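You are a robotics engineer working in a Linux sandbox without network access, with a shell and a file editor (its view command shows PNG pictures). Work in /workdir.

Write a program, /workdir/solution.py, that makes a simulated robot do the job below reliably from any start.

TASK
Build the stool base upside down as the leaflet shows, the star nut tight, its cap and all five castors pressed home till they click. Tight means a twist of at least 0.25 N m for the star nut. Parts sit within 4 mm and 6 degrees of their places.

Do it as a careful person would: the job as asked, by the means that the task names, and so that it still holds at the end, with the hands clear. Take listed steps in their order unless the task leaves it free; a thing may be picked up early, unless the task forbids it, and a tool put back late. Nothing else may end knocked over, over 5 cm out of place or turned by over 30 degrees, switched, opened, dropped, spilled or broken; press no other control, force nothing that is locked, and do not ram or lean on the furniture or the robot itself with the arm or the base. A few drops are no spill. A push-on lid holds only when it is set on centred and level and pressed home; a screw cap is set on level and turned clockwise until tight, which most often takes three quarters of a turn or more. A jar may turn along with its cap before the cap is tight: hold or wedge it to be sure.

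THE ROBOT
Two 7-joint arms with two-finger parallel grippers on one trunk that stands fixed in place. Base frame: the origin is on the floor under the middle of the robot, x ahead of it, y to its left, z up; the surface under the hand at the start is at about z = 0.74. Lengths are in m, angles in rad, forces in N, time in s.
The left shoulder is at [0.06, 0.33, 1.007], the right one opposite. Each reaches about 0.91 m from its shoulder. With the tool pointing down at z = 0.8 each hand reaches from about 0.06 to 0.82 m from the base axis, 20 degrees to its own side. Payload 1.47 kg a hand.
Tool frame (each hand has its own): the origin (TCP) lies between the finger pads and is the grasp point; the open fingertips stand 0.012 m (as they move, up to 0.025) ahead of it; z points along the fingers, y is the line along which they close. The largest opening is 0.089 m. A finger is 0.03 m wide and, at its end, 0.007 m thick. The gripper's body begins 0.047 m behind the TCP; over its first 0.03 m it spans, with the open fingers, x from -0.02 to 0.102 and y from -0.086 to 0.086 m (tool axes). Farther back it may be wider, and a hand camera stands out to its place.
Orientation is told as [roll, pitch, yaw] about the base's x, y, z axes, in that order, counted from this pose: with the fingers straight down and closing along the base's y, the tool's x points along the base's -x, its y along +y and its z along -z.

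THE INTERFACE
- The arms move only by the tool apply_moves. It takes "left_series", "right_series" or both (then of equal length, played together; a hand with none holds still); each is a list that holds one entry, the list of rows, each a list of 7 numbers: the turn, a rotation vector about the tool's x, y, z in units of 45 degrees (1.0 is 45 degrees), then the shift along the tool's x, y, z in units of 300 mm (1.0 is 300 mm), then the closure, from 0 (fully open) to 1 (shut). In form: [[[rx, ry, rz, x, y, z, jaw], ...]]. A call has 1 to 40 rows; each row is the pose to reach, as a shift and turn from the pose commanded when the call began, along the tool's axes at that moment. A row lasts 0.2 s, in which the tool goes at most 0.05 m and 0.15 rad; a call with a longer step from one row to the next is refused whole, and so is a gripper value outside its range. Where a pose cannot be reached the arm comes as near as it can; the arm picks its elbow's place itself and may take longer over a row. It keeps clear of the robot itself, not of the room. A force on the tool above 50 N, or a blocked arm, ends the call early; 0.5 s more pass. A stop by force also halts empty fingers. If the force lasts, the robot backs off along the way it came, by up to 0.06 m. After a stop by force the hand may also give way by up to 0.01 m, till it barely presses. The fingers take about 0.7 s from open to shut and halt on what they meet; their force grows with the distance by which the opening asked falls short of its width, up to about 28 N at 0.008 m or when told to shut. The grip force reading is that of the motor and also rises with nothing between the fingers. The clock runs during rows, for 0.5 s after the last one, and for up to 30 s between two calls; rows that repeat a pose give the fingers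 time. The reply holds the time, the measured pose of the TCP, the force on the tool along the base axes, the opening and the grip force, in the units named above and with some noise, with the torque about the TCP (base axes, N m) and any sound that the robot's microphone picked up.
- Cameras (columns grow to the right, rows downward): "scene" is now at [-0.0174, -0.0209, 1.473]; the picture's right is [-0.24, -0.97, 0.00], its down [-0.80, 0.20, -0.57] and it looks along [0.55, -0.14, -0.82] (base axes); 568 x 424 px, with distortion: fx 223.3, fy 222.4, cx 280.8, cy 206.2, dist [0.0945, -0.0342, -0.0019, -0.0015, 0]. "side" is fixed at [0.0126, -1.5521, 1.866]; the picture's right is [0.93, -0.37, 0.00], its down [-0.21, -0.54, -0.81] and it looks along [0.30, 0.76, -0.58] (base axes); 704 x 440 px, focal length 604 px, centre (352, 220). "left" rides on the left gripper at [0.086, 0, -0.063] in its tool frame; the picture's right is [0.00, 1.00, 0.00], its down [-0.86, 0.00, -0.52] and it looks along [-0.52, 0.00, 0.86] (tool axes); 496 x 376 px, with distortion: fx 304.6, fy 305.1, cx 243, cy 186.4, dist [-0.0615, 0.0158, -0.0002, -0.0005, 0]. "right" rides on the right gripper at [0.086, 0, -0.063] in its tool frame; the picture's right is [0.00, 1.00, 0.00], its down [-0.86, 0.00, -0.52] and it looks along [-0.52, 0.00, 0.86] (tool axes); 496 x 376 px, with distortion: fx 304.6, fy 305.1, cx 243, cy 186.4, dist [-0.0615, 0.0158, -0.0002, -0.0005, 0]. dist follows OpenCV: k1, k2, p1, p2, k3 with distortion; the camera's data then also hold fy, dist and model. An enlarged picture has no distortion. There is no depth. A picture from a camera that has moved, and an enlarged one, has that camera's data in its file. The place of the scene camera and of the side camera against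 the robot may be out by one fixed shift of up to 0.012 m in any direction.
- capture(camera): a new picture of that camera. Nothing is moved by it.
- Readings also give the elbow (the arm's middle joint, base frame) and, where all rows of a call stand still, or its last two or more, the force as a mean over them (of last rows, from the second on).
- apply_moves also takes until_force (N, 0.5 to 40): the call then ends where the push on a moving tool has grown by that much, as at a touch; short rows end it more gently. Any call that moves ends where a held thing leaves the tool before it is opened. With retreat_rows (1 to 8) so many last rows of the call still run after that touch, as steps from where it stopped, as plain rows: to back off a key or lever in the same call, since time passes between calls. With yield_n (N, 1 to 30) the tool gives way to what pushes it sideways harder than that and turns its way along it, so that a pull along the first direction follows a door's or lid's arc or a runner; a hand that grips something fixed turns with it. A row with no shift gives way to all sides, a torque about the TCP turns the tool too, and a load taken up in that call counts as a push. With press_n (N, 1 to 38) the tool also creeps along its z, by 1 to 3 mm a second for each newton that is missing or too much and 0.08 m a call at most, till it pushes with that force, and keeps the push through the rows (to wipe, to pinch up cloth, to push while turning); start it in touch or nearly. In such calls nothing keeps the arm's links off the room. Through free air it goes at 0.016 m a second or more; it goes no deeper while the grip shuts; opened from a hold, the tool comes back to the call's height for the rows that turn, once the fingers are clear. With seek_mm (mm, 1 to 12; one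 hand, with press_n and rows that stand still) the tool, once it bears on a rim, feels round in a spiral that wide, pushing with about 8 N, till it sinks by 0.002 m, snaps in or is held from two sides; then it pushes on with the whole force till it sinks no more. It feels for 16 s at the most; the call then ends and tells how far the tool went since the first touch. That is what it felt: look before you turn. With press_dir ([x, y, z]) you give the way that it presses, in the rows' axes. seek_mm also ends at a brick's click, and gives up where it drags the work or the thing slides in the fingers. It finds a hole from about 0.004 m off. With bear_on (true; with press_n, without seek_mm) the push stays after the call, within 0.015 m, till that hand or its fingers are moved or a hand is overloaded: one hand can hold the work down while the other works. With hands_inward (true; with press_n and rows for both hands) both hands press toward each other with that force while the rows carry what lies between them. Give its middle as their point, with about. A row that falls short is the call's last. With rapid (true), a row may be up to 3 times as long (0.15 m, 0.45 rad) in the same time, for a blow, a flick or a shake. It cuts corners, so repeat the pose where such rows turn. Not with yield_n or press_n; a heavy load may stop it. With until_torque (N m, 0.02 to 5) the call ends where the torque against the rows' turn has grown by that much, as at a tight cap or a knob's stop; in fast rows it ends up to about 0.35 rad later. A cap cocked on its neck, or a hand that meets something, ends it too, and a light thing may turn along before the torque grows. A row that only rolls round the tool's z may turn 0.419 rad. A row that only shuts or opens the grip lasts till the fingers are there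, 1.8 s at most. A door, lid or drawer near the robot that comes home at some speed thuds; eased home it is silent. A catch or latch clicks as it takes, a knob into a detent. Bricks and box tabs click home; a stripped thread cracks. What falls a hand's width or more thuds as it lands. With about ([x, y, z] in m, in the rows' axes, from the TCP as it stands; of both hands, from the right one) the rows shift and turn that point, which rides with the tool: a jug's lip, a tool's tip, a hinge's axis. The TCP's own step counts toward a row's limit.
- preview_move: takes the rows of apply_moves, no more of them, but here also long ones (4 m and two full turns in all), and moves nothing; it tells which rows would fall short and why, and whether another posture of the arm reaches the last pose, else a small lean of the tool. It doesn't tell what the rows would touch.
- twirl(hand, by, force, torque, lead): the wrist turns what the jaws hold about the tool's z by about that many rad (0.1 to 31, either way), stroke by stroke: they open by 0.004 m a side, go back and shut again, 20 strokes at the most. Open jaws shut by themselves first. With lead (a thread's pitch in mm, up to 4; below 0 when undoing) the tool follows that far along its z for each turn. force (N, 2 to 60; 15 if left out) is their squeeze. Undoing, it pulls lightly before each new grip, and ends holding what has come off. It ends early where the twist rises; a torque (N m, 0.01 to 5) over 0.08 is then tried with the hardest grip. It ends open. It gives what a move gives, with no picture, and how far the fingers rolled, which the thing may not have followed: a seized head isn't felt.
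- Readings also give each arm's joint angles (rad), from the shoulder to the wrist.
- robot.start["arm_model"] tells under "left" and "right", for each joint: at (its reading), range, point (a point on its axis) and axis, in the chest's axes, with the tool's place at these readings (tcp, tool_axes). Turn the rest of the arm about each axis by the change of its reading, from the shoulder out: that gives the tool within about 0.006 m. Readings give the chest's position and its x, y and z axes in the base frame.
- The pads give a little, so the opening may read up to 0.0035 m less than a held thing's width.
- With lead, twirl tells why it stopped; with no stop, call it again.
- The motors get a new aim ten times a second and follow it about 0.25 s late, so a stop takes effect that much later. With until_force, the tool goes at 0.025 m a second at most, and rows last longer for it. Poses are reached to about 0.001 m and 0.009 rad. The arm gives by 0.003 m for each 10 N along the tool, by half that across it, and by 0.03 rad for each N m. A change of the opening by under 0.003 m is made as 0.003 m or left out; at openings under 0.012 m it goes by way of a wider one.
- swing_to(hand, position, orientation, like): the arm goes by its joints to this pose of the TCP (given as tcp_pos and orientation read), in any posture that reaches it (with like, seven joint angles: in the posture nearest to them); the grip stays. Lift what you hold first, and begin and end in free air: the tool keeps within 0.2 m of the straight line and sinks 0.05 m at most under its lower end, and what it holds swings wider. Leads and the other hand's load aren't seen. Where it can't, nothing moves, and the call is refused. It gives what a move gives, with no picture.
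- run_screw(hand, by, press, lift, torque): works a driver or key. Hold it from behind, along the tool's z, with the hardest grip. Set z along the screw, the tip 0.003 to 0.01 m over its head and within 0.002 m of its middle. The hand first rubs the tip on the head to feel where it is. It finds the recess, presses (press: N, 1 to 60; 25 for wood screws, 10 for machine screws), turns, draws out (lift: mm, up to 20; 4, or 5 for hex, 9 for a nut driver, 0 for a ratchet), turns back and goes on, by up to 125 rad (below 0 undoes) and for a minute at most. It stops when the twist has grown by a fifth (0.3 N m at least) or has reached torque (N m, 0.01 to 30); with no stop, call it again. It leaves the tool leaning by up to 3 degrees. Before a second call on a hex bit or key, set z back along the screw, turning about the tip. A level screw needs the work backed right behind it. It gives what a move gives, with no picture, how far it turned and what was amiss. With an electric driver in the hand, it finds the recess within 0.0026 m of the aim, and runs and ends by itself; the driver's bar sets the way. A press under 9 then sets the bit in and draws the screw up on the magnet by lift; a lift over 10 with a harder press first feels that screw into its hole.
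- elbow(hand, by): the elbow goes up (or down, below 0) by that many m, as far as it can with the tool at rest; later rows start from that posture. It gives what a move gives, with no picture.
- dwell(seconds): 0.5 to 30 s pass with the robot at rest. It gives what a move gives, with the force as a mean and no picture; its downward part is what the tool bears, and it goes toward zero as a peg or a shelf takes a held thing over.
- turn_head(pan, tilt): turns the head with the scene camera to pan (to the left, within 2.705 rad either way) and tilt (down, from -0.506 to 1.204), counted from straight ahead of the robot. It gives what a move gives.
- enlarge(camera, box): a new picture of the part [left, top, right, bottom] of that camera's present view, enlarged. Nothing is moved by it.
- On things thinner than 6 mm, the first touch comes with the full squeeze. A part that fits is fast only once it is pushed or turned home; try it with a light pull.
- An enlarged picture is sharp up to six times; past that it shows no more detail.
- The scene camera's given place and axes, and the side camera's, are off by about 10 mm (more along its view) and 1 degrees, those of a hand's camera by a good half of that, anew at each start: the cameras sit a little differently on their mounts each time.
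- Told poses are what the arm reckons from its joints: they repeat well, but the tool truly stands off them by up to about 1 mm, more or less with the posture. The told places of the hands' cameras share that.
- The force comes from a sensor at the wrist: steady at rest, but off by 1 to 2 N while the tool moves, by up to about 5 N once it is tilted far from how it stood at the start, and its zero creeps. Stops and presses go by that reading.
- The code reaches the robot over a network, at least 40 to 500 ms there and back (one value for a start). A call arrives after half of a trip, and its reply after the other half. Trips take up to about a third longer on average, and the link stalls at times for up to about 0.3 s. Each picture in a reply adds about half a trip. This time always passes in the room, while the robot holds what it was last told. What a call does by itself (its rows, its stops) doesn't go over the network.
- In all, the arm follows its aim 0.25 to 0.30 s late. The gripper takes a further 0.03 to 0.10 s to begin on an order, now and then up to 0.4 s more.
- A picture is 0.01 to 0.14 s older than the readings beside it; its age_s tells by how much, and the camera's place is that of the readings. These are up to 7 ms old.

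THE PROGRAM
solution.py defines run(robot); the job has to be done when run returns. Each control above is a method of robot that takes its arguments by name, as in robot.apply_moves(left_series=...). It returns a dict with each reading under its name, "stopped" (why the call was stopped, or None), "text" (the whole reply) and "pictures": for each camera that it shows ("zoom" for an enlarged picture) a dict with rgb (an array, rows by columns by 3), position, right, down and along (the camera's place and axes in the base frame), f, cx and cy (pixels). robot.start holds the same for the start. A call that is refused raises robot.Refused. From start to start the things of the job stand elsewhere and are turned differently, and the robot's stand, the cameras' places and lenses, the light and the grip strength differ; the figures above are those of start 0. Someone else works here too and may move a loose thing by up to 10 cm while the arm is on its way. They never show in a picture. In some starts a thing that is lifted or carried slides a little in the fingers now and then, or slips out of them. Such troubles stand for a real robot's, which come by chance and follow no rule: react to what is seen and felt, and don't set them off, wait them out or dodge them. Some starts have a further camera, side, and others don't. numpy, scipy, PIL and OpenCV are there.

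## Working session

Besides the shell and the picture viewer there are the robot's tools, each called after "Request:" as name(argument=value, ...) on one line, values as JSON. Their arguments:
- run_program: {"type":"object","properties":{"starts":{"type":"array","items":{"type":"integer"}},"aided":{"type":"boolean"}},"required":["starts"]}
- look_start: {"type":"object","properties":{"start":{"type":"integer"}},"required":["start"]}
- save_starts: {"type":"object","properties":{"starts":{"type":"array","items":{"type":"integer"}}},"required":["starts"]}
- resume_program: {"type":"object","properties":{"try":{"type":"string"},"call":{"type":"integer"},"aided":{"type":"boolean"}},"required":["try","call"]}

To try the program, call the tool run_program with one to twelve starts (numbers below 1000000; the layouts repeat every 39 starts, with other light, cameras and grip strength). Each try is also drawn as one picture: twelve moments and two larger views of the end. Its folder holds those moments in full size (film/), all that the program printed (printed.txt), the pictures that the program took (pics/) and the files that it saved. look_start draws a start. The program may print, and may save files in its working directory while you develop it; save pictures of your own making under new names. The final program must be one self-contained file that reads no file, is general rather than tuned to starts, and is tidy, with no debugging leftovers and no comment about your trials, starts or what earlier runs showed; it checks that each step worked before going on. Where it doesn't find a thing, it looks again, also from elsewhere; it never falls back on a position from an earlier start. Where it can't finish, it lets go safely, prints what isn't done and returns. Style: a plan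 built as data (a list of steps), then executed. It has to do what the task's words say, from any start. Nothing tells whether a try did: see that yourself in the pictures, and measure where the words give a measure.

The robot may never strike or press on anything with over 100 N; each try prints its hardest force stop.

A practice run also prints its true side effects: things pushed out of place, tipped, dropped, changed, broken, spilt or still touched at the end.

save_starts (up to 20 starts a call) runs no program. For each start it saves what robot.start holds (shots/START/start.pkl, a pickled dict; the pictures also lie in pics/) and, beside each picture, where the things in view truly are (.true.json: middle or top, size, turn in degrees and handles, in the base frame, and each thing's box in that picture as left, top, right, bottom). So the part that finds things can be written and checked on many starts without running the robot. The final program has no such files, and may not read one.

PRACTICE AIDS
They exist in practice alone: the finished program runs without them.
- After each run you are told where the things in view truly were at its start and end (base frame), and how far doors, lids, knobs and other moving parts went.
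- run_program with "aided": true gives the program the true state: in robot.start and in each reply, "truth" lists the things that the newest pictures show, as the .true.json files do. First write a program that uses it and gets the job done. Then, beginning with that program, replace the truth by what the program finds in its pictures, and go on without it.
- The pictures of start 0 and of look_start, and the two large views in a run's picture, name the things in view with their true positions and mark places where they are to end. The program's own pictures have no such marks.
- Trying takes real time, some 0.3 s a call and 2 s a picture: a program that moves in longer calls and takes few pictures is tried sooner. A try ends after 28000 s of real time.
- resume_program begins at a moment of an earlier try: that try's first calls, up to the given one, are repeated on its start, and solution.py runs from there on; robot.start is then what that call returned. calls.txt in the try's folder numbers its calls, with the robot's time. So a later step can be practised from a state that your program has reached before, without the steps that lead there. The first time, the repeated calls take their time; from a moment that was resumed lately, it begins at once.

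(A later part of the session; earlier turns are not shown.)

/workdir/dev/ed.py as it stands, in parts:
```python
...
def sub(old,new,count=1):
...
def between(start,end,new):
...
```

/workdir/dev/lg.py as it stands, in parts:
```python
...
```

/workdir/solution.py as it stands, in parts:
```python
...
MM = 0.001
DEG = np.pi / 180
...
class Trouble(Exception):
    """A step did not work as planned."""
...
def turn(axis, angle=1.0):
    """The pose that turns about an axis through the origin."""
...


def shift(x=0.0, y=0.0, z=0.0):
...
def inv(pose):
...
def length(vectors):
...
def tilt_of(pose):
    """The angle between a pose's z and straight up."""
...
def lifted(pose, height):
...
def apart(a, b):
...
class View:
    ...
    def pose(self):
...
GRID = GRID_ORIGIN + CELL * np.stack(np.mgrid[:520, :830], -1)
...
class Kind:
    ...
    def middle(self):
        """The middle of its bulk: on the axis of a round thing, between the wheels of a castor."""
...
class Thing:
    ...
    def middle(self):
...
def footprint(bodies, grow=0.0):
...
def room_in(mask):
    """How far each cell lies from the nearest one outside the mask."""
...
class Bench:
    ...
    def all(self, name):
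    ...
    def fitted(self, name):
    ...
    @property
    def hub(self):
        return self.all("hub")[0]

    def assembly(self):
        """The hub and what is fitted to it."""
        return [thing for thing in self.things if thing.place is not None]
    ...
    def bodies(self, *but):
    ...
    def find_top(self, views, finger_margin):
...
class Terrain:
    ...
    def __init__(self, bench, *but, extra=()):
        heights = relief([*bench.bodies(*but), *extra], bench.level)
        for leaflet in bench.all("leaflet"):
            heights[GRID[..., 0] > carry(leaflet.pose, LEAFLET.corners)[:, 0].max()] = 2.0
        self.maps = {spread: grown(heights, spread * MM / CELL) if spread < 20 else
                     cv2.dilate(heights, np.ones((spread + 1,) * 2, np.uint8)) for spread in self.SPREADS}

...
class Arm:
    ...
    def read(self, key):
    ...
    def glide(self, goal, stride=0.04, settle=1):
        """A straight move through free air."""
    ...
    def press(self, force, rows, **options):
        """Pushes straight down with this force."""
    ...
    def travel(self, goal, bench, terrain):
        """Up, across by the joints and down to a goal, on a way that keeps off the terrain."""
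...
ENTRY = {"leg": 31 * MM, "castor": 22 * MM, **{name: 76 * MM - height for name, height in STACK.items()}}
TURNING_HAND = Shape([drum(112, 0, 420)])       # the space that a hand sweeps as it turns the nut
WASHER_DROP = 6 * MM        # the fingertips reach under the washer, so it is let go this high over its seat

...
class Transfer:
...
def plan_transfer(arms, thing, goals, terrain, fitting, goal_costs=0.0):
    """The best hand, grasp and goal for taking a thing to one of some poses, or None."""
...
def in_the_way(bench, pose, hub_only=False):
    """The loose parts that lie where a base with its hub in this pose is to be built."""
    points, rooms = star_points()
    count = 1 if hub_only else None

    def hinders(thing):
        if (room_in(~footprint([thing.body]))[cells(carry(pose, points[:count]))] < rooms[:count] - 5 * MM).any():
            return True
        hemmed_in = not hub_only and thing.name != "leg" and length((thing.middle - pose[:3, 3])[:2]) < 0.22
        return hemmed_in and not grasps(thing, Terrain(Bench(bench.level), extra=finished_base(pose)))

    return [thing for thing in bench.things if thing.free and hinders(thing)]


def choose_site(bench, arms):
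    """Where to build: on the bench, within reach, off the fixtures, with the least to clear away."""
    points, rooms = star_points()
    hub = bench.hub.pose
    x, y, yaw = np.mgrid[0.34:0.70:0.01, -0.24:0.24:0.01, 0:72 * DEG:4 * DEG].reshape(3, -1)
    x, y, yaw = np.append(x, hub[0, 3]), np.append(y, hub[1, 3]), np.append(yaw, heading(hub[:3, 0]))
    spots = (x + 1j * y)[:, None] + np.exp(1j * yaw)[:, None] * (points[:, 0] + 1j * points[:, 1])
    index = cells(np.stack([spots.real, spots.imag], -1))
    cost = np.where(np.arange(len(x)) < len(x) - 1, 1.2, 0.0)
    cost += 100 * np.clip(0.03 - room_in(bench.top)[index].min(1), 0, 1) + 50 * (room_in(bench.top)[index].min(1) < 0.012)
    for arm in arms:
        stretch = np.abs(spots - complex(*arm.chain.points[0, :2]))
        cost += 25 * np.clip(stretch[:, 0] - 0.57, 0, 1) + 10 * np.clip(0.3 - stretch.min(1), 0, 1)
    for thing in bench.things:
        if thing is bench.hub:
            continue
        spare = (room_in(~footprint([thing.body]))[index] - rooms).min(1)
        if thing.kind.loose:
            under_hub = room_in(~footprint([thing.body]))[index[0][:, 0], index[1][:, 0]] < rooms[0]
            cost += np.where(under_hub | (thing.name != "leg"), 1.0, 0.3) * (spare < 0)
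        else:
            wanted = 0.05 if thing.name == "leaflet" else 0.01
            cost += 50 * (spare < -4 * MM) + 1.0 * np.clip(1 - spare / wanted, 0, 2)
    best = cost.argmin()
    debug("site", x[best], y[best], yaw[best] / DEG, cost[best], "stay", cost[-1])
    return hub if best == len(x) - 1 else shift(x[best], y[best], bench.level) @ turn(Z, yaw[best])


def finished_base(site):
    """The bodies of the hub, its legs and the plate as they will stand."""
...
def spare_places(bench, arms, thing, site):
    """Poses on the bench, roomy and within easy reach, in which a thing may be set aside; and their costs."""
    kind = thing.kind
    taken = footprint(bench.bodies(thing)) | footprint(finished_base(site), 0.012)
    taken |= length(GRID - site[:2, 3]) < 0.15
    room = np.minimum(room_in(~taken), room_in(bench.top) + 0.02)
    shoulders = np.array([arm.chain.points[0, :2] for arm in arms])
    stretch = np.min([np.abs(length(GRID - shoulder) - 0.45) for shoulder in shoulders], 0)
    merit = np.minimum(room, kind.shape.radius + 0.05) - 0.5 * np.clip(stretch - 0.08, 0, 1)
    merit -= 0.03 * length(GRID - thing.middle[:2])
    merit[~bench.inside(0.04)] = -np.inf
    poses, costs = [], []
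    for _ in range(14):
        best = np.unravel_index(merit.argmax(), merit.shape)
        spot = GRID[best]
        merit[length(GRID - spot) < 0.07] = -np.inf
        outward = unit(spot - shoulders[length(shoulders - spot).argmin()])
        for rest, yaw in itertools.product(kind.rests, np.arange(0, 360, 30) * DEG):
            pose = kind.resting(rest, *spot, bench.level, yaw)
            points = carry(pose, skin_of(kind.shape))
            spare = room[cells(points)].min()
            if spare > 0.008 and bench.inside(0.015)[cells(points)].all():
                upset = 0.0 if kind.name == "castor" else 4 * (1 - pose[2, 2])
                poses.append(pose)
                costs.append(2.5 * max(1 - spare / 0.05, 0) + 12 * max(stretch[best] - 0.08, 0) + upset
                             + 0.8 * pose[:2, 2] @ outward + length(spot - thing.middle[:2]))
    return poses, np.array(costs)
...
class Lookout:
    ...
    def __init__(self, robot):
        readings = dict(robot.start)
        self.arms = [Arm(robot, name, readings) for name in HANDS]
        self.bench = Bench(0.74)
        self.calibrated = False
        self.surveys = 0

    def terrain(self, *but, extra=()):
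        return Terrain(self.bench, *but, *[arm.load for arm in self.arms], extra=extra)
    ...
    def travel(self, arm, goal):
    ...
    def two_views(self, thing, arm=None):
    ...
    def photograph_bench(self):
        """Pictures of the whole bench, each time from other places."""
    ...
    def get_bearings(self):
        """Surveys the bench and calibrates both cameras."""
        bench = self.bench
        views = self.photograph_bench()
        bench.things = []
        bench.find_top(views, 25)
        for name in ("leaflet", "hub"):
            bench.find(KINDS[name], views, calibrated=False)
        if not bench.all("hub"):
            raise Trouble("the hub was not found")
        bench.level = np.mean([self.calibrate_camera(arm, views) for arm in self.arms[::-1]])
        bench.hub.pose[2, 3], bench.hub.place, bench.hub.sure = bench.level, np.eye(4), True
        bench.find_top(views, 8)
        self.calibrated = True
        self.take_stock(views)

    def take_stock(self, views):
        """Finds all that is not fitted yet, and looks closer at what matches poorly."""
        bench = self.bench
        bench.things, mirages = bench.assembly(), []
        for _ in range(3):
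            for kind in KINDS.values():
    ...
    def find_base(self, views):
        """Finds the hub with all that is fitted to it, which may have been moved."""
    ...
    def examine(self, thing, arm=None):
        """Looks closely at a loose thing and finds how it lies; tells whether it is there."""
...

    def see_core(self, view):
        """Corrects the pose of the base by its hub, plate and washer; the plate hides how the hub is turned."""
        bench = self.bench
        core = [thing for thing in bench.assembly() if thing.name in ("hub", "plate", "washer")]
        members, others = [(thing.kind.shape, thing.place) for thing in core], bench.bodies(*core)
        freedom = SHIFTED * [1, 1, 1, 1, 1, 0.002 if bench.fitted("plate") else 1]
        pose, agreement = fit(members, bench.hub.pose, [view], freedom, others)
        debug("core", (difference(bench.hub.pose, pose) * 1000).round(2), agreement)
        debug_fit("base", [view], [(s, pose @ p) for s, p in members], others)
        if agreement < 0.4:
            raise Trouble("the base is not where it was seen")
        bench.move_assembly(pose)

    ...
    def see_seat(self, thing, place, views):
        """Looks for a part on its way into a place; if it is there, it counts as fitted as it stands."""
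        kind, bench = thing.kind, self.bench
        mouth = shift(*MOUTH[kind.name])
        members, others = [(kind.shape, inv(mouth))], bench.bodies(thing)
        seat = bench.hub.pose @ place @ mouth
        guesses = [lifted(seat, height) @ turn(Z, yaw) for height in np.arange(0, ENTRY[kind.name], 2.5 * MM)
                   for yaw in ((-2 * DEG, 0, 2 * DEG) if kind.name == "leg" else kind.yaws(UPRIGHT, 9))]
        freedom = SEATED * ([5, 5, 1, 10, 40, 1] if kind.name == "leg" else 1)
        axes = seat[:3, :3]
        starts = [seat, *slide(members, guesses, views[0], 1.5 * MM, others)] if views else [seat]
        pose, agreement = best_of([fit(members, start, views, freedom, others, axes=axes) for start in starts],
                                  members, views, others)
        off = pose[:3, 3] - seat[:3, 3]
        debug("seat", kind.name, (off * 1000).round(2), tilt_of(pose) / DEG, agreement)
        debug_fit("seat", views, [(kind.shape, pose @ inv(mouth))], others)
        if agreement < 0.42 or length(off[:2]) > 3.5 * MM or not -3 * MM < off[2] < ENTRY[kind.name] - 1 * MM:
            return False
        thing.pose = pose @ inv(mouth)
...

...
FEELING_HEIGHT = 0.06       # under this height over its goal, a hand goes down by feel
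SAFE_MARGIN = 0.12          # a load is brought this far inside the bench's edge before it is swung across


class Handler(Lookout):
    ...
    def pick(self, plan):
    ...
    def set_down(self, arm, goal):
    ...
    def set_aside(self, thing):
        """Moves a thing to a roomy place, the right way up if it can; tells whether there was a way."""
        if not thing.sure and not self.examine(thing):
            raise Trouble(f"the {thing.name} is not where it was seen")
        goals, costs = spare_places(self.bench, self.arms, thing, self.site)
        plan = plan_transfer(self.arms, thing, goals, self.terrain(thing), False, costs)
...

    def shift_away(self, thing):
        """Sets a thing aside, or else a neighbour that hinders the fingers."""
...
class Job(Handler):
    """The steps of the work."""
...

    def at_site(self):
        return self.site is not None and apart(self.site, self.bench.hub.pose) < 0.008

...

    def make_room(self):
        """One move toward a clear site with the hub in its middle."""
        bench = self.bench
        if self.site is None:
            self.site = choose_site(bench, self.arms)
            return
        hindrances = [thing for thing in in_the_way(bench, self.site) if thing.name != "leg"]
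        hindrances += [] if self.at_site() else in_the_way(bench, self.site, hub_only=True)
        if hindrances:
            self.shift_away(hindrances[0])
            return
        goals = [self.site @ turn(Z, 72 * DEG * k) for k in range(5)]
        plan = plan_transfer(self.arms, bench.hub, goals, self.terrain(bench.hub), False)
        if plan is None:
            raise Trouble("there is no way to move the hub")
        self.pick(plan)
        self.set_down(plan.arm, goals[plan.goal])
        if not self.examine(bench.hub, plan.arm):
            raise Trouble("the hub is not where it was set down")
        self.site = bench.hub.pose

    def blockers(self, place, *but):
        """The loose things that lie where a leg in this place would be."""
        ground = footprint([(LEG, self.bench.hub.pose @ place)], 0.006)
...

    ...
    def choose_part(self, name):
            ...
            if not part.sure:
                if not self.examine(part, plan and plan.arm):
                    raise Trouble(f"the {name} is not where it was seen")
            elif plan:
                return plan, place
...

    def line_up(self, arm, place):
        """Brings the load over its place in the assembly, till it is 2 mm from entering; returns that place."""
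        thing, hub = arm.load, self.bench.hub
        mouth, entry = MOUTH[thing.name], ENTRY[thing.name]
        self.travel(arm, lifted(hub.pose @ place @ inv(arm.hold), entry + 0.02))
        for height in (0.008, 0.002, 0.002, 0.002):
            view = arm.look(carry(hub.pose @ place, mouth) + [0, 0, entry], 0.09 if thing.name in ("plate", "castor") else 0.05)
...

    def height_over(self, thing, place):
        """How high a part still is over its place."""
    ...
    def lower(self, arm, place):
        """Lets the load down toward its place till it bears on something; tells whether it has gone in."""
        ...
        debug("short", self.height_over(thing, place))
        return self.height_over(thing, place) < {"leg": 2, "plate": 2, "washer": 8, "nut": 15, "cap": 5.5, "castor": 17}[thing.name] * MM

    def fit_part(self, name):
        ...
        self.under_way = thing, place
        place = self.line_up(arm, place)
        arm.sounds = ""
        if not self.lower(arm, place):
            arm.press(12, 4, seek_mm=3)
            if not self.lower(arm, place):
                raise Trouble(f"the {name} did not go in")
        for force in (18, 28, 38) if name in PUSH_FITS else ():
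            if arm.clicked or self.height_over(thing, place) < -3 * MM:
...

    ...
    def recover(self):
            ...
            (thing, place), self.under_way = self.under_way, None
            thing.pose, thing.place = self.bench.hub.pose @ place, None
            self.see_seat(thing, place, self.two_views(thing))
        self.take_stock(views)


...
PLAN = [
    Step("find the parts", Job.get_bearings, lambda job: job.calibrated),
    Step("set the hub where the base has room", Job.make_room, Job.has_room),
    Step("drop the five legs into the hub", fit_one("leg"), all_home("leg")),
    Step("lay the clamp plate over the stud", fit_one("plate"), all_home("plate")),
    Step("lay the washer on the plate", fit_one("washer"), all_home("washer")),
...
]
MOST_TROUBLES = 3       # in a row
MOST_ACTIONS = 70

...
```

```bash
cd /workdir/dev; cat > e3.py <<'E'
from ed import *
sub('''    def hub(self):
        return self.all("hub")[0]
''','''    def hub(self):
        if not self.all("hub"):
            raise Trouble("the hub was not found")
        return self.all("hub")[0]
''')
sub('''        if not bench.all("hub"):
            raise Trouble("the hub was not found")
        bench.level''','''        bench.level''')
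sub('''        bench.hub.pose[2, 3], bench.hub.place, bench.hub.sure = bench.level, np.eye(4), True
        bench.find_top(views, 8)
        self.calibrated = True
        self.take_stock(views)

    def take_stock(self, views):
        """Finds all that is not fitted yet, and looks closer at what matches poorly."""
        bench = self.bench
        bench.things, mirages = bench.assembly(), []
''','''        bench.hub.pose[2, 3], bench.hub.sure = bench.level, True
        bench.find_top(views, 8)
        self.calibrated = True
        self.take_stock(views, [bench.hub])

    def take_stock(self, views, known):
        """Finds all but the known things, and looks closer at what matches poorly."""
        bench = self.bench
        bench.things, mirages, self.mirages = known, self.mirages, []
''')
sub('''        self.surveys = 0
''','''        self.surveys = 0
        self.mirages = []       # things that a closer look did not find; the next survey passes them over
''')
sub('''    def see_core(self, view):''','''    def make_sure(self, thing, arm=None):
        if not thing.sure and not self.examine(thing, arm):
            self.mirages.append(thing)
            raise Trouble(f"the {thing.name} is not where it was seen")

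    def see_core(self, view):''')
sub('''        if not thing.sure and not self.examine(thing):
            raise Trouble(f"the {thing.name} is not where it was seen")
        goals''','''        self.make_sure(thing)
        goals''')
sub('''                if not self.examine(part, plan and plan.arm):
                    raise Trouble(f"the {name} is not where it was seen")
''','''                self.make_sure(part, plan and plan.arm)
''')
between('    def at_site(self):','    def blockers(','''    def make_room(self):
        """One move toward a clear site with the hub in its middle."""
        bench, hub = self.bench, self.bench.hub
        self.make_sure(hub)
        if self.site is None:
            self.site = choose_site(bench, self.arms)
        arrived = apart(self.site, hub.pose) < 0.008 and tilt_of(hub.pose) < 2 * DEG
        hindrances = [thing for thing in in_the_way(bench, self.site) if thing.name != "leg"]
        hindrances += [] if arrived else in_the_way(bench, self.site, hub_only=True)
        if hindrances:
            self.shift_away(hindrances[0])
        elif arrived:
            hub.place = np.eye(4)
        else:
            goals = [self.site @ turn(Z, 72 * DEG * k) for k in range(5)]
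            plan = plan_transfer(self.arms, hub, goals, self.terrain(hub), False)
            if plan is None:
                return self.shift_away(hub)
            self.pick(plan)
            self.set_down(plan.arm, goals[plan.goal])
            self.make_sure(hub, plan.arm)

''')
sub("    return [thing for thing in bench.things if thing.free and hinders(thing)]","    return [thing for thing in bench.things if thing.free and thing.name != \"hub\" and hinders(thing)]")
sub("    return hub if best == len(x) - 1 else shift(x[best], y[best], bench.level) @ turn(Z, yaw[best])","    return shift(x[best], y[best], bench.level) @ turn(Z, yaw[best])")
sub('Job.make_room, Job.has_room)','Job.make_room, lambda job: bool(job.bench.fitted("hub")))')
sub('''        views = self.photograph_bench()
        self.find_base(views)
''','''        bench, views = self.bench, self.photograph_bench()
        if bench.fitted("hub"):
            self.find_base(views)
''')
sub('''            thing.pose, thing.place = self.bench.hub.pose @ place, None
            self.see_seat(thing, place, self.two_views(thing))
        self.take_stock(views)
''','''            thing.pose, thing.place = bench.hub.pose @ place, None
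            self.see_seat(thing, place, self.two_views(thing))
        self.site = bench.hub.pose if bench.fitted("leg") else None
        self.take_stock(views, bench.assembly() if bench.fitted("leg") else [])
''')
# insertion
sub('''        """Brings the load over its place in the assembly, till it is 2 mm from entering; returns that place."""''','''        """Corrects the load over its place in the assembly, till it is 2 mm from entering; returns that place."""''')
sub('''        self.travel(arm, lifted(hub.pose @ place @ inv(arm.hold), entry + 0.02))
        for height''','''        for height''')
sub('"cap": 5.5, "castor": 17}[thing.name] * MM\n','''"cap": 4.5, "castor": 17}[thing.name] * MM

    def insert(self, arm, place):
        """Lets the load into its place, feeling for the way in where it bears on a rim; returns that place."""
        thing = arm.load
        self.travel(arm, lifted(self.bench.hub.pose @ place @ inv(arm.hold), ENTRY[thing.name] + 0.02))
        for _ in range(3):
            place = self.line_up(arm, place)
            arm.sounds = ""
            if self.lower(arm, place):
                return place
            arm.press(12, 4, seek_mm=4)
            if arm.clicked or self.lower(arm, place):
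                return place
            arm.glide(lifted(arm.pose, ENTRY[thing.name] + 0.015 - self.height_over(thing, place)), 0.005)
        raise Trouble(f"the {thing.name} did not go in")
''')
sub('''        place = self.line_up(arm, place)
        arm.sounds = ""
        if not self.lower(arm, place):
            arm.press(12, 4, seek_mm=3)
            if not self.lower(arm, place):
                raise Trouble(f"the {name} did not go in")
''','''        place = self.insert(arm, place)
''')
sub('''    merit -= 0.03 * length(GRID - thing.middle[:2])
''','''    merit -= 0.05 * length(GRID - thing.middle[:2]) + 0.2 * np.clip(SAFE_MARGIN - room_in(bench.top), 0, 1)
''')
sub('''SAFE_MARGIN = 0.12          # a load is brought this far inside the bench's edge before it is swung across
''','')
sub('''WASHER_DROP = 6 * MM ''','''SAFE_MARGIN = 0.12          # loads are carried and set down this far inside the bench's edge, where they can be
WASHER_DROP = 6 * MM ''')
sub('''    taken = footprint(bench.bodies(thing)) | footprint(finished_base(site), 0.012)
    taken |= length(GRID - site[:2, 3]) < 0.15
''','''    taken = footprint(bench.bodies(thing))
    if site is not None:
        taken |= footprint(finished_base(site), 0.012) | (length(GRID - site[:2, 3]) < 0.15)
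''')
sub("MOST_TROUBLES = 3 ","MOST_TROUBLES = 5 ")
sub("MOST_ACTIONS = 70","MOST_ACTIONS = 80")
E
python3 e3.py; cat build.py; cat > x_castor.py <<'E'
PLAN[3:8] = []
E
python3 build.py x_castor.py; python3 -c "
import ast;ast.parse(open('/workdir/solution.py').read())"; python3 -m pyflakes /workdir/solution.py 2>&1 | head
```

```text
import glob,sys,zlib,base64
s=''.join(open(f).read() for f in sorted(glob.glob('/workdir/dev/src/*.py')))
for f in sys.argv[1:]:
    if f.endswith('.pkl'): s+='\nSTATE="'+base64.b64encode(zlib.compress(open(f,'rb').read())).decode()+'"\n'
    else: s+='\n\n'+open(f).read()
open('/workdir/solution.py','w').write(s); compile(s,'s','exec')
python3.13: No module named pyflakes
```

Request:
run_program(starts=[39,42,44,45,48,50])

```text
start 39: the program ran to its end; ended at 1070 s after 571 calls; force stops 0; side effects: none; picture: runs/015_start39/film.png
truly, at the start (base frame, m): base hub middle [0.399, -0.028, 0.778], turned -22.0 degrees; base leg middle [0.343, 0.181, 0.759], turned 93.0 degrees; base leg middle [0.452, 0.177, 0.759], turned 111.0 degrees; base leg middle [0.566, -0.012, 0.759], turned 66.0 degrees; base leg middle [0.552, 0.197, 0.759], turned 87.0 degrees; base leg middle [0.624, 0.193, 0.759], turned 90.0 degrees; clamp plate middle [0.633, -0.46, 0.747], turned 10.0 degrees; hub washer middle [0.684, 0.14, 0.759], turned -90.0 degrees; star nut middle [0.785, 0.083, 0.747], turned 131.0 degrees; thread cap middle [0.739, 0.307, 0.746], turned -112.0 degrees; grey castor middle [0.525, -0.205, 0.764], turned -169.0 degrees; grey castor middle [0.38, -0.341, 0.764], turned -140.0 degrees; grey castor middle [0.6, -0.332, 0.764], turned 116.0 degrees; grey castor middle [0.37, -0.639, 0.764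], turned 86.0 degrees; grey castor middle [0.603, -0.619, 0.764], turned -107.0 degrees; castor block middle [0.446, -0.475, 0.754], turned -90.0 degrees
truly, at the end (base frame, m): base hub middle [0.529, 0.003, 0.778], turned -57.0 degrees; base leg middle [0.596, -0.1, 0.759], turned -57.0 degrees; base leg middle [0.418, 0.044, 0.759], turned 159.0 degrees; base leg middle [0.647, 0.031, 0.759], turned 15.0 degrees; base leg middle [0.537, 0.12, 0.759], turned 87.0 degrees; base leg middle [0.455, -0.093, 0.759], turned -128.0 degrees; clamp plate middle [0.633, -0.46, 0.747], turned 10.0 degrees; hub washer middle [0.684, 0.14, 0.759], turned -90.0 degrees; star nut middle [0.785, 0.083, 0.747], turned 131.0 degrees; thread cap middle [0.739, 0.307, 0.746], turned -112.0 degrees; grey castor middle [0.415, -0.166, 0.789], turned -66.0 degrees; grey castor middle [0.548, 0.181, 0.789], turned -65.0 degrees; grey castor middle [0.364, 0.07, 0.789], turned -5.0 degrees; grey castor middle [0.723, 0.066, 0.789], turned 75.0 degrees; grey castor middle [0.623, -0.172, 0.789], turned -146.0 degrees; castor block middle [0.446, -0.475, 0.754], turned -90.0 degrees
set the hub where the base has room: the leg is no longer where it was
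press the five castors home: the castor is not in the fingers as it was taken
press the five castors home: a leg is not where it was fitted
all steps are done

start 42: the program ran to its end; ended at 738 s after 352 calls; force stops 0; side effects: none; picture: runs/015_start42/film.png
truly, at the start (base frame, m): base hub middle [0.527, 0.017, 0.778], turned -76.0 degrees; base leg middle [0.372, 0.35, 0.759], turned -93.0 degrees; base leg middle [0.448, 0.158, 0.759], turned -176.0 degrees; base leg middle [0.426, 0.385, 0.759], turned 88.0 degrees; base leg middle [0.849, 0.425, 0.759], turned 84.0 degrees; base leg middle [0.612, 0.403, 0.759], turned 110.0 degrees; clamp plate middle [0.729, -0.33, 0.747], turned 82.0 degrees; hub washer middle [0.707, 0.236, 0.759], turned -102.0 degrees; star nut middle [0.626, 0.181, 0.747], turned -103.0 degrees; grey castor middle [0.602, -0.165, 0.764], turned -84.0 degrees; grey castor middle [0.43, -0.46, 0.764], turned 30.0 degrees; grey castor middle [0.66, 0.056, 0.764], turned 157.0 degrees; grey castor middle [0.418, -0.102, 0.764], turned 91.0 degrees; grey castor middle [0.658, -0.468, 0.764], turned -38.0 degrees; peg board middle [0.72, 0.299, 0.752], turned -102.0 degrees; castor block middle [0.496, -0.325, 0.754], turned -90.0 degrees
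truly, at the end (base frame, m): base hub middle [0.532, 0.068, 0.778], turned 144.0 degrees; base leg middle [0.433, -0.001, 0.759], turned -144.0 degrees; base leg middle [0.434, 0.141, 0.759], turned 144.0 degrees; base leg middle [0.567, 0.184, 0.759], turned 72.0 degrees; base leg middle [0.853, 0.425, 0.759], turned 84.0 degrees; base leg middle [0.58, 0.377, 0.755], turned 91.0 degrees; clamp plate middle [0.729, -0.33, 0.747], turned 82.0 degrees; hub washer middle [0.707, 0.236, 0.759], turned -102.0 degrees; star nut middle [0.626, 0.181, 0.747], turned -103.0 degrees; thread cap middle [0.702, 0.479, 0.746], turned 116.0 degrees; grey castor middle [0.602, -0.165, 0.764], turned -84.0 degrees; grey castor middle [0.43, -0.46, 0.764], turned 30.0 degrees; grey castor middle [0.518, 0.545, 0.764], turned -89.0 degrees; grey castor middle [0.418, -0.102, 0.764], turned 91.0 degrees; grey castor middle [0.658, -0.468, 0.764], turned -38.0 degrees; castor block middle [0.496, -0.325, 0.754], turned -90.0 degrees
drop the five legs into the hub: the leg slipped out of the fingers
drop the five legs into the hub: the fingers did not close on the leg
drop the five legs into the hub: the fingers did not close on the leg
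drop the five legs into the hub: the fingers did not close on the leg
drop the five legs into the hub: the fingers did not close on the leg
drop the five legs into the hub: the fingers did not close on the leg
drop the five legs into the hub: the fingers did not close on the leg
not done: drop the five legs into the hub; press the five castors home

start 44: the program ran to its end; ended at 882 s after 382 calls; force stops 0; side effects: none; picture: runs/015_start44/film.png
truly, at the start (base frame, m): base hub middle [0.604, 0.048, 0.778], turned -166.0 degrees; base leg middle [0.371, 0.406, 0.759], turned 87.0 degrees; base leg middle [0.441, 0.38, 0.759], turned -86.0 degrees; base leg middle [0.598, 0.162, 0.759], turned -4.0 degrees; base leg middle [0.517, 0.401, 0.759], turned 99.0 degrees; base leg middle [0.604, 0.304, 0.759], turned 77.0 degrees; clamp plate middle [0.617, -0.373, 0.747], turned 176.0 degrees; hub washer middle [0.684, 0.29, 0.759], turned -90.0 degrees; star nut middle [0.793, 0.44, 0.747], turned 29.0 degrees; grey castor middle [0.595, -0.094, 0.764], turned -28.0 degrees; grey castor middle [0.483, -0.49, 0.764], turned 172.0 degrees; grey castor middle [0.431, -0.036, 0.764], turned -114.0 degrees; grey castor middle [0.544, -0.202, 0.764], turned 5.0 degrees; grey castor middle [0.346, -0.387, 0.78], turned 15.0 degrees; castor block middle [0.438, -0.329, 0.754], turned -90.0 degrees; peg board middle [0.684, 0.355, 0.752], turned -90.0 degrees
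truly, at the end (base frame, m): base hub middle [0.483, 0.055, 0.778], turned 0.0 degrees; base leg middle [0.605, 0.054, 0.759], turned 0.0 degrees; base leg middle [0.388, -0.015, 0.759], turned -145.0 degrees; base leg middle [0.589, 0.13, 0.755], turned -2.0 degrees; base leg middle [0.522, -0.06, 0.759], turned -72.0 degrees; base leg middle [0.389, 0.126, 0.759], turned 143.0 degrees; clamp plate middle [0.617, -0.373, 0.747], turned 176.0 degrees; hub washer middle [0.684, 0.29, 0.759], turned -90.0 degrees; star nut middle [0.793, 0.44, 0.747], turned 29.0 degrees; grey castor middle [0.595, -0.094, 0.764], turned -28.0 degrees; grey castor middle [0.483, -0.49, 0.764], turned 172.0 degrees; grey castor middle [0.422, -0.167, 0.764], turned -89.0 degrees; grey castor middle [0.544, -0.202, 0.764], turned 5.0 degrees; grey castor middle [0.346, -0.387, 0.78], turned 15.0 degrees; castor block middle [0.438, -0.329, 0.754], turned -90.0 degrees
drop the five legs into the hub: the leg slipped out of the fingers
drop the five legs into the hub: there is no way to take hold of the leg
drop the five legs into the hub: there is no way to take hold of the leg
drop the five legs into the hub: there is no way to take hold of the leg
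drop the five legs into the hub: there is no way to take hold of the leg
drop the five legs into the hub: there is no way to take hold of the leg
drop the five legs into the hub: there is no way to take hold of the leg
not done: drop the five legs into the hub; press the five castors home

start 45: the program ran to its end; ended at 884 s after 382 calls; force stops 0; side effects: none; picture: runs/015_start45/film.png
truly, at the start (base frame, m): base hub middle [0.484, 0.031, 0.778], turned -90.0 degrees; base leg middle [0.71, 0.176, 0.759], turned 4.0 degrees; base leg middle [0.391, 0.275, 0.759], turned 83.0 degrees; base leg middle [0.54, 0.203, 0.759], turned 59.0 degrees; base leg middle [0.876, 0.291, 0.759], turned 97.0 degrees; base leg middle [0.569, 0.394, 0.759], turned 103.0 degrees; clamp plate middle [0.647, -0.059, 0.747], turned -52.0 degrees; hub washer middle [0.759, 0.322, 0.759], turned -89.0 degrees; star nut middle [0.443, 0.421, 0.747], turned -82.0 degrees; thread cap middle [0.651, 0.368, 0.746], turned -93.0 degrees; grey castor middle [0.425, -0.467, 0.764], turned -78.0 degrees; grey castor middle [0.501, -0.475, 0.764], turned 123.0 degrees; grey castor middle [0.646, -0.283, 0.764], turned 179.0 degrees; grey castor middle [0.708, -0.447, 0.764], turned 179.0 degrees; grey castor middle [0.551, -0.248, 0.779], turned -91.0 degrees; castor block middle [0.496, -0.325, 0.754], turned -90.0 degrees
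truly, at the end (base frame, m): base hub middle [0.533, -0.002, 0.778], turned 144.0 degrees; base leg middle [0.434, -0.071, 0.759], turned -144.0 degrees; base leg middle [0.567, 0.114, 0.759], turned 73.0 degrees; base leg middle [0.434, 0.07, 0.759], turned 144.0 degrees; base leg middle [0.883, 0.291, 0.759], turned 98.0 degrees; base leg middle [0.567, -0.115, 0.759], turned -72.0 degrees; clamp plate middle [0.466, 0.539, 0.747], turned -169.0 degrees; hub washer middle [0.759, 0.322, 0.759], turned -89.0 degrees; star nut middle [0.443, 0.421, 0.747], turned -82.0 degrees; thread cap middle [0.651, 0.368, 0.746], turned -93.0 degrees; grey castor middle [0.425, -0.467, 0.764], turned -78.0 degrees; grey castor middle [0.501, -0.475, 0.764], turned 123.0 degrees; grey castor middle [0.646, -0.283, 0.764], turned 179.0 degrees; grey castor middle [0.708, -0.447, 0.764], turned 179.0 degrees; grey castor middle [0.551, -0.248, 0.779], turned -91.0 degrees; castor block middle [0.496, -0.325, 0.754], turned -90.0 degrees
drop the five legs into the hub: the fingers did not close on the leg
drop the five legs into the hub: the fingers did not close on the leg
drop the five legs into the hub: the fingers did not close on the leg
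drop the five legs into the hub: the fingers did not close on the leg
drop the five legs into the hub: the fingers did not close on the leg
drop the five legs into the hub: the fingers did not close on the leg
not done: drop the five legs into the hub; press the five castors home

start 48: the program ran to its end; ended at 881 s after 474 calls; force stops 0; side effects: sb castor2 is still touched; picture: runs/015_start48/film.png
truly, at the start (base frame, m): base hub middle [0.406, -0.061, 0.778], turned -179.0 degrees; base leg middle [0.342, 0.336, 0.759], turned 86.0 degrees; base leg middle [0.474, 0.451, 0.759], turned -128.0 degrees; base leg middle [0.609, 0.412, 0.759], turned 87.0 degrees; base leg middle [0.795, 0.294, 0.759], turned 95.0 degrees; base leg middle [0.573, 0.09, 0.759], turned -179.0 degrees; clamp plate middle [0.6, -0.051, 0.747], turned 61.0 degrees; hub washer middle [0.677, 0.3, 0.759], turned -96.0 degrees; star nut middle [0.626, 0.194, 0.747], turned -164.0 degrees; thread cap middle [0.486, 0.187, 0.746], turned -110.0 degrees; grey castor middle [0.377, -0.477, 0.764], turned -18.0 degrees; grey castor middle [0.698, -0.349, 0.764], turned 20.0 degrees; grey castor middle [0.447, -0.18, 0.764], turned 68.0 degrees; grey castor middle [0.506, -0.493, 0.764], turned -20.0 degrees; grey castor middle [0.596, -0.28, 0.764], turned -39.0 degrees; castor block middle [0.446, -0.325, 0.754], turned -90.0 degrees
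truly, at the end (base frame, m): base hub middle [0.479, 0.015, 0.778], turned -75.0 degrees; base leg middle [0.52, 0.126, 0.759], turned 71.0 degrees; base leg middle [0.6, 0.009, 0.759], turned -1.0 degrees; base leg middle [0.38, -0.054, 0.759], turned -146.0 degrees; base leg middle [0.513, -0.103, 0.759], turned -73.0 degrees; base leg middle [0.386, 0.088, 0.759], turned 141.0 degrees; clamp plate middle [0.383, 0.529, 0.747], turned -120.0 degrees; hub washer middle [0.677, 0.3, 0.759], turned -96.0 degrees; star nut middle [0.626, 0.194, 0.747], turned -164.0 degrees; thread cap middle [0.486, 0.187, 0.746], turned -110.0 degrees; grey castor middle [0.377, -0.477, 0.764], turned -18.0 degrees; grey castor middle [0.666, 0.023, 0.885], turned 118.0 degrees; grey castor middle [0.314, 0.141, 0.789], turned 158.0 degrees; grey castor middle [0.506, -0.493, 0.764], turned -20.0 degrees; grey castor middle [0.329, -0.107, 0.789], turned -43.0 degrees; leaflet middle [0.812, -0.062, 0.873], turned -92.0 degrees
find the parts: the hub was not seen well enough to calibrate on
press the five castors home: the castor does not go home
press the five castors home: the castor is not seen in its place
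press the five castors home: the fingers met something on their way down to the castor
press the five castors home: a leg is not where it was fitted
press the five castors home: there is no room to put down the castor
press the five castors home: there is no room to put down the castor
press the five castors home: there is no room to put down the castor
press the five castors home: there is no room to put down the castor
press the five castors home: there is no room to put down the castor
withdrawing: there is no room to put down the castor
withdrawing: there is no room to put down the castor
withdrawing: there is no room to put down the castor
not done: press the five castors home

start 50: the program ran to its end; ended at 722 s after 347 calls; force stops 0; side effects: sb castor3 is still touched; picture: runs/015_start50/film.png
truly, at the start (base frame, m): base hub middle [0.498, -0.02, 0.778], turned -78.0 degrees; base leg middle [0.339, 0.343, 0.759], turned -100.0 degrees; base leg middle [0.421, 0.161, 0.759], turned 167.0 degrees; base leg middle [0.448, 0.386, 0.759], turned 112.0 degrees; base leg middle [0.581, 0.409, 0.759], turned 76.0 degrees; base leg middle [0.63, 0.173, 0.759], turned -35.0 degrees; clamp plate middle [0.701, -0.298, 0.747], turned 73.0 degrees; hub washer middle [0.684, 0.29, 0.759], turned -90.0 degrees; star nut middle [0.783, 0.307, 0.747], turned -76.0 degrees; thread cap middle [0.844, 0.292, 0.746], turned 82.0 degrees; grey castor middle [0.364, -0.067, 0.764], turned 6.0 degrees; grey castor middle [0.514, -0.42, 0.779], turned 83.0 degrees; grey castor middle [0.371, -0.185, 0.764], turned -6.0 degrees; grey castor middle [0.661, -0.438, 0.764], turned -46.0 degrees; grey castor middle [0.632, -0.086, 0.764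], turned -116.0 degrees; castor block middle [0.432, -0.345, 0.754], turned -92.0 degrees
truly, at the end (base frame, m): base hub middle [0.498, -0.02, 0.778], turned -78.0 degrees; base leg middle [0.548, 0.087, 0.759], turned 66.0 degrees; base leg middle [0.41, 0.059, 0.759], turned 138.0 degrees; base leg middle [0.522, -0.14, 0.759], turned -79.0 degrees; base leg middle [0.617, -0.035, 0.759], turned -6.0 degrees; base leg middle [0.394, -0.082, 0.759], turned -150.0 degrees; clamp plate middle [0.701, -0.298, 0.747], turned 73.0 degrees; hub washer middle [0.684, 0.29, 0.759], turned -90.0 degrees; star nut middle [0.783, 0.307, 0.747], turned -76.0 degrees; thread cap middle [0.844, 0.292, 0.746], turned 82.0 degrees; grey castor middle [0.392, -0.522, 0.764], turned -119.0 degrees; grey castor middle [0.514, -0.42, 0.779], turned 83.0 degrees; grey castor middle [0.548, -0.224, 0.89], turned -47.0 degrees; grey castor middle [0.661, -0.438, 0.764], turned -46.0 degrees; grey castor middle [0.564, -0.529, 0.764], turned -119.0 degrees; castor block middle [0.432, -0.345, 0.754], turned -92.0 degrees
drop the five legs into the hub: the leg is no longer where it was
press the five castors home: the castor is not in the fingers as it was taken
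press the five castors home: the castor is not in the fingers as it was taken
press the five castors home: there is no room to put down the castor
press the five castors home: there is no room to put down the castor
press the five castors home: there is no room to put down the castor
press the five castors home: there is no room to put down the castor
withdrawing: there is no room to put down the castor
withdrawing: there is no room to put down the castor
withdrawing: there is no room to put down the castor
not done: press the five castors home
```

```bash
cd /workdir/dev; ls ../runs | tail -7; N=$(grep -n "STATE.*press_the_five" ../runs/015_start39/log.txt | head -1 | awk '{print $2}'); W=170 python3 lg.py 015_start39 $N 600 | grep -v "^found\|^STATE" | cut -c1-170 | head -150
```

```text
014_start7
015_start39
015_start42
015_start44
015_start45
015_start48
015_start50
seat leg [-0.34 1.21 1.88] 0.6456 0.8088
leg [-0.19 0.34 -0.03 -0.01 0.12 -0.92] 0.7952
plan castor [ 0.5223 -0.1921 0.7629] 2.411
examine castor [ 0.5224 -0.1926 0.7632] 90 0.6636
 leaning [ 0.5219 -0.1921 0.764 ] 90 0.6886 0.00117
plan castor [ 0.5224 -0.1926 0.7632] 2.409
leg [-0.21 0.98 0.07 -0.01 -0.02 23.12] 0.8051
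pick castor right cost 2.409 lean 45 44.99 roll 0 open 0.065 [0. 0. 0.0055]
hover [-0.76 -0.06 0.99 -0.05 -0.46 0.01] 0.705
#277 t=575.4 r apply {'until_force': 6} [0.5207 -0.1878 0.7669] F [0.0 -0.1 0.3] M [0.04 -0.01 0.01] gap 0.0655 0.1
load [ 0.41 1.26 -1.04 -19.12 6.2 14.77] 0.8137 0.2742
load [ 0.18 0.16 -0.03 -6.94 3.24 -8.24] 0.8148 0.7937
leg [-0.28 -0.37 -0.08 -0.02 0.03 0.04] 0.6307
line up [ 0.44 -1.57 11. ] [-0.15 0.22 0. ]
load [0. 0. 0. 0. 0. 0.] 0.8748 0.8548
leg [-0.27 -0.37 0.1 -0.01 -0. 0.04] 0.5623
line up [ 0.48 -0.38 5.96] [-0.17 0.21 -0. ]
load [-0. 0. 0. -0. 0. 0.] 0.7995 0.7795
leg [0.01 0.02 0.41 0.01 0. 0.03] 0.4929
line up [-0.78 -0.02 0.29] [ 0.22 -0.12 -0. ]
load [ 0. 0. 0. 0. -0. 0.] 0.8544 0.8344
leg [-0.05 -0.07 -0.03 0.01 0. 0.03] 0.4763
line up [ 0.15 -0.3 0.11] [ 0.21 -0.13 0. ]
#291 t=594.1 r apply {'until_force': 4} [0.4178 -0.1659 0.8087] F [0.0 -0.5 1.4] M [0.07 -0.04 -0.01] gap 0.0504 28.1 stopped in row 13 (right hand): far along as the too
short 0.003471
#292 t=596.0 r apply {'press_n': 18 } [0.4181 -0.1663 0.8077] F [-3.1 -3.4 17.8] M [0.12 0.15 0.06] gap 0.0504 27.7
short 0.003471
#293 t=597.9 r apply {'press_n': 28 } [0.4182 -0.1666 0.8071] F [-5.9 -4.9 26.7] M [0.09 0.19 0.08] gap 0.0504 27.6 ['heard: snap']
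short 0.001901
seat castor [0.02 0.04 1.44] 0.06956 0.6076
plan castor [ 0.614 -0.3248 0.7636] 2.357
examine castor [ 0.6121 -0.3263 0.763 ] 90 0.6924
 leaning [ 0.6121 -0.326 0.7634] 90 0.7054 0.0006774
plan castor [ 0.6121 -0.3263 0.763 ] 2.357
leg [ 0.45 -0.79 -0.01 -0.01 -0.02 5.06] 0.7864
pick castor right cost 2.357 lean 30 60 roll 0 open 0.065 [-0. 0. 0.0055]
hover [-0.9 -0.02 -1.16 0.04 0.03 -0. ] 0.4435
#314 t=638.1 r apply {'until_force': 6} [0.6132 -0.3244 0.7683] F [0.2 0.0 0.4] M [0.01 -0.02 -0.01] gap 0.0648 0.1
load [-0. 0. 0. 0. 0. 0.] 0.02 0
TROUBLE press the five castors home the castor is not in the fingers as it was taken
load [ 2.36 0.69 -1.99 -0.94 18.85 5.03] 0.5833 0.2945
#324 t=653.7 r apply {'until_force': 4} [0.588 -0.3023 0.7752] F [0.3 -0.2 -0.4] M [0.02 0.07 -0.02] gap 0.0504 27.5
#325 t=655.8 r apply {'until_force': 3} [0.5883 -0.3019 0.7691] F [0.5 0.0 0.5] M [0.0 0.08 -0.03] gap 0.0504 27.8 stopped in row 7 (right hand): far along as the tool go
resurvey [ 0.4 0.4 0.3 -0. -0.2 2. ] 0.5197 [ 0.4 0.4 0.3 -0.1 -0.2 2.1] 0.5197
plan castor [ 0.5891 -0.3031 0.7628] 2.487
examine castor [ 0.5891 -0.3036 0.7632] 90 0.7271
 leaning [ 0.589 -0.3041 0.764 ] 90 0.7402 0.001004
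plan castor [ 0.5891 -0.3036 0.7632] 2.474
leg [-0.82 -0.37 -0.03 -0. -0. -2.67] 0.778
pick castor right cost 2.474 lean 30 60 roll 0 open 0.065 [0. 0. 0.0055]
hover [-0.05 -0.56 -1.2 -0.03 -0.03 0.15] 0.6777
#362 t=721.9 r apply {'until_force': 6} [0.5877 -0.3023 0.7685] F [0.0 0.2 0.3] M [-0.02 0.02 -0.02] gap 0.0648 0
load [ 2.08 0.79 -1.44 -1.18 39.47 7.96] 0.6364 0.4823
load [ 0.64 0.33 -0.33 1.59 9.73 -9.52] 0.5881 0.5622
leg [-0. -0. 0. 0. -0. 0.] 0
TROUBLE press the five castors home a leg is not where it was fitted
refused 0 0 [ 1.004 0.607 -0.138 1.972 0.106 -0.44 0.019] [ 1.2598 0.8992 -0.2395 1.1363 -0.4194 0.906 -1.7818]
refused 0 0.04 [ 1.019 0.536 -0.155 1.976 0.115 -0.37 0.005] [ 1.2567 0.8586 -0.2321 1.0934 -0.4083 0.9808 -1.8229]
refused 0 0.09 [ 1.065 0.436 -0.201 1.965 0.138 -0.257 -0.017] [ 1.2503 0.8313 -0.2241 1.0009 -0.3911 1.0887 -1.8786]
load [ 0. 0. 0. 0. 0. -0.] 0.6066 0.5866
#378 t=750.6 r apply {'until_force': 4} [0.4643 0.2898 0.776] F [-0.1 0.1 -0.7] M [-0.03 -0.01 -0.03] gap 0.0508 27.1
#379 t=752.5 r apply {'until_force': 3} [0.4646 0.2899 0.7699] F [0.4 0.3 0.4] M [-0.03 0.07 -0.03] gap 0.0508 27.1 stopped in row 6 (right hand): far along as the tool g
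resurvey [ 0.3 0.4 -0.3 -0.2 -0.3 -1.8] 0.4961 [ 0.3 0.4 -0.3 -0.2 -0.2 -1.6] 0.497
seat castor [-2.77 -0.69 -2.94] 0.1115 0.135
plan castor [0.4676 0.2904 0.763 ] 2.225
examine castor [0.4682 0.2891 0.7633] 90 0.6925
 leaning [0.4677 0.2885 0.7644] 90 0.7212 0.001423
plan castor [0.4682 0.2891 0.7633] 2.225
leg [-0.61 0.02 0.08 -0.01 -0.05 5.45] 0.8413
pick castor right cost 2.225 lean 45 45 roll 0 open 0.065 [0. 0. 0.0055]
hover [-0.5 -0.05 1.09 -0.04 0.78 0.02] 0.7529
#422 t=836.9 r apply {'until_force': 6} [0.4628 0.2888 0.7674] F [0.2 -0.2 0.4] M [0.01 0.06 0.01] gap 0.0655 0.1
load [ 0.1 1.12 -0.15 -19.62 8.17 22.17] 0.8329 0.2409
load [ 0.04 0.09 0.05 -4.56 0.69 -1.43] 0.8135 0.7903
leg [ 0.34 0.05 -0.3 -0. -0.01 -0. ] 0.5726
line up [-0.01 -0.41 12.27] [-0.05 0.2 0. ]
load [ 0. 0. 0. -0. -0. 0.] 0.8512 0.8312
leg [-0.03 -0. 0.27 -0.01 -0.01 0. ] 0.4935
line up [-0.22 -0.4 5.69] [-0.05 0.21 0. ]
load [0. 0. 0. 0. 0. 0.] 0.831 0.811
leg [-0.23 -0.03 0.2 -0.01 -0. 0. ] 0.4357
line up [-0.56 0.14 -0.14] [ 0.32 -0.37 0. ]
load [ 0. -0. 0. -0. 0. -0.] 0.8293 0.8093
leg [ 0.03 0. -0.05 -0. -0.01 0. ] 0.439
line up [-0.11 0.27 -0.38] [-0.07 0.19 0. ]
#436 t=854.7 r apply {'until_force': 4} [0.3643 0.0733 0.8091] F [-0.3 -0.1 1.1] M [0.04 -0.04 0.04] gap 0.0504 27.3 stopped in row 13 (right hand): far along as the tool
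short 0.00368
#437 t=856.5 r apply {'press_n': 18 } [0.3645 0.0737 0.8087] F [-2.5 -2.0 17.2] M [-0.14 0.21 0.05] gap 0.0504 27.7
short 0.00368
#438 t=858.4 r apply {'press_n': 28 } [0.3642 0.0744 0.8073] F [-4.6 -4.6 25.8] M [-0.22 0.35 0.0] gap 0.0504 27.5 ['heard: snap']
short 0.001986
seat castor [0.01 1.1 2.16] 0.1384 0.6378
plan castor [ 0.3715 -0.3306 0.763 ] 2.226
examine castor [ 0.3697 -0.3299 0.7629] 90 0.6773
 leaning [ 0.3693 -0.3299 0.7628] 90 0.674 0.0005018
plan castor [ 0.3697 -0.3299 0.7629] 2.212
leg [ 0.18 2.46 -0.08 0. 0.04 -9.05] 0.7844
pick castor left cost 2.212 lean 45 44.99 roll 0 open 0.065 [0. 0. 0.0055]
hover [0.25 0.2 0.63 0.02 1.88 0.03] 0.7272
#460 t=900.9 l apply {'until_force': 6} [0.367 -0.3272 0.7665] F [-0.4 0.5 -0.2] M [-0.1 -0.04 0.05] gap 0.0648 0
load [ -0.51 0.6 0.2 -23.55 6.85 19.03] 0.7961 0.3208
load [ -0.03 0.26 0.3 -5.95 7.53 -12.46] 0.826 0.7989
leg [-0.43 -0.18 -0.13 -0.02 0.09 -0.05] 0.5575
line up [-0.43 1.87 12.28] [-0.41 -0.17 0. ]
load [ 0. -0. 0. 0. -0. 0.] 0.8223 0.8023
leg [-0.06 -0.02 -0.14 -0.01 0.1 -0.05] 0.5352
line up [-0.34 -0.38 5.84] [-0.41 -0.17 0. ]
load [-0. -0. 0. -0. 0. 0.] 0.83 0.81
leg [ 0.13 0.05 -0.03 -0.01 0.09 -0.04] 0.4778
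line up [1. 0.03 0.05] [-0.05 0.21 0. ]
load [-0. -0. 0. -0. 0. -0.] 0.8357 0.8157
leg [-0.02 -0.01 -0.11 -0.01 0.09 -0.04] 0.4925
line up [-0.43 0.36 0.05] [ 0.3 -0.13 -0. ]
#476 t=923.1 l apply {'until_force': 4} [0.5517 0.1806 0.808] F [0.2 0.8 0.9] M [-0.08 -0.03 0.08] gap 0.0504 27.1 stopped in row 13 (left hand): far along as the tool go
short 0.003336
#477 t=924.9 l apply {'press_n': 18 } [0.5526 0.1808 0.8076] F [-2.3 2.0 17.3] M [0.06 0.21 0.09] gap 0.0504 27.5
short 0.003336
#478 t=926.8 l apply {'press_n': 28 } [0.5528 0.1811 0.8065] F [-5.9 3.6 27.2] M [0.13 0.36 0.04] gap 0.0504 27.1 ['heard: snap']
short 0.001888
seat castor [1.75 0.82 2.76] 0.1183 0.6385
plan castor [ 0.593 -0.6148 0.7628] 2.468
examine castor [ 0.5897 -0.616 0.7632] 90 0.718
 leaning [ 0.5895 -0.6157 0.7642] 89 0.7401 0.001208
plan castor [ 0.5897 -0.616 0.7632] 2.478
leg [ 0.84 -1.57 0.03 0. -0.03 2.37] 0.8574
pick castor right cost 2.478 lean 45 44.99 roll 0 open 0.065 [0. 0. 0.0055]
hover [ 0.26 -0.04 0.61 -0.02 3.81 0.03] 0.743
#500 t=966.1 r apply {'until_force': 6} [0.5857 -0.6139 0.7673] F [0.0 0.0 0.3] M [0.01 0.02 0.0] gap 0.0648 0
load [ -0.19 1.13 -0.7 -18.39 10.95 14.05] 0.7711 0.2058
load [ 0.37 0.31 -0.17 -3.71 2.53 -6.77] 0.7717 0.7126
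leg [-0.03 -0.26 -0.72 0. -0.01 -0.03] 0.5293
line up [-0.05 -1.52 11.53] [-0.04 -0.17 0. ]
load [ 0. 0. -0. 0. -0. 0.] 0.7909 0.7709
leg [-0.01 -0.1 0.2 0.01 -0.01 -0.03] 0.5588
line up [ 0.5 -0.1 5.97] [-0.33 0.25 0. ]
load [ 0. 0. -0. -0. -0. -0.] 0.7668 0.7468
leg [-0.01 -0.06 -0.19 -0. -0. -0.06] 0.492
line up [-0.41 -0.51 0.67] [-0.01 -0.14 -0. ]
load [ 0. 0. -0. 0. -0. -0.] 0.7595 0.7395
leg [ 0.02 0.14 0.39 0.01 0. -0.02] 0.5603
line up [ 0.86 0.25 -0.47] [ 0.02 -0.14 -0. ]
#515 t=985.1 r apply {'until_force': 4} [0.6226 -0.1758 0.8085] F [0.1 -0.6 0.3] M [-0.08 -0.05 -0.02] gap 0.0504 27.6 stopped in row 13 (right hand): far along as the to
short 0.003763
#516 t=986.9 r apply {'press_n': 18 } [0.6237 -0.1753 0.8075] F [-4.6 -1.6 17.7] M [0.08 0.11 0.06] gap 0.0504 27.4
short 0.002915
#517 t=988.8 r apply {'press_n': 28 } [0.6246 -0.1749 0.8058] F [-6.9 -2.1 26.4] M [0.28 0.19 0.16] gap 0.0504 27.3 ['heard: snap']
short 0.001341
seat castor [1.53 1.15 1.46] 0.0716 0.5728
plan castor [ 0.3863 -0.6408 0.7628] 2.304
examine castor [ 0.384 -0.6399 0.7632] 90 0.7155
```

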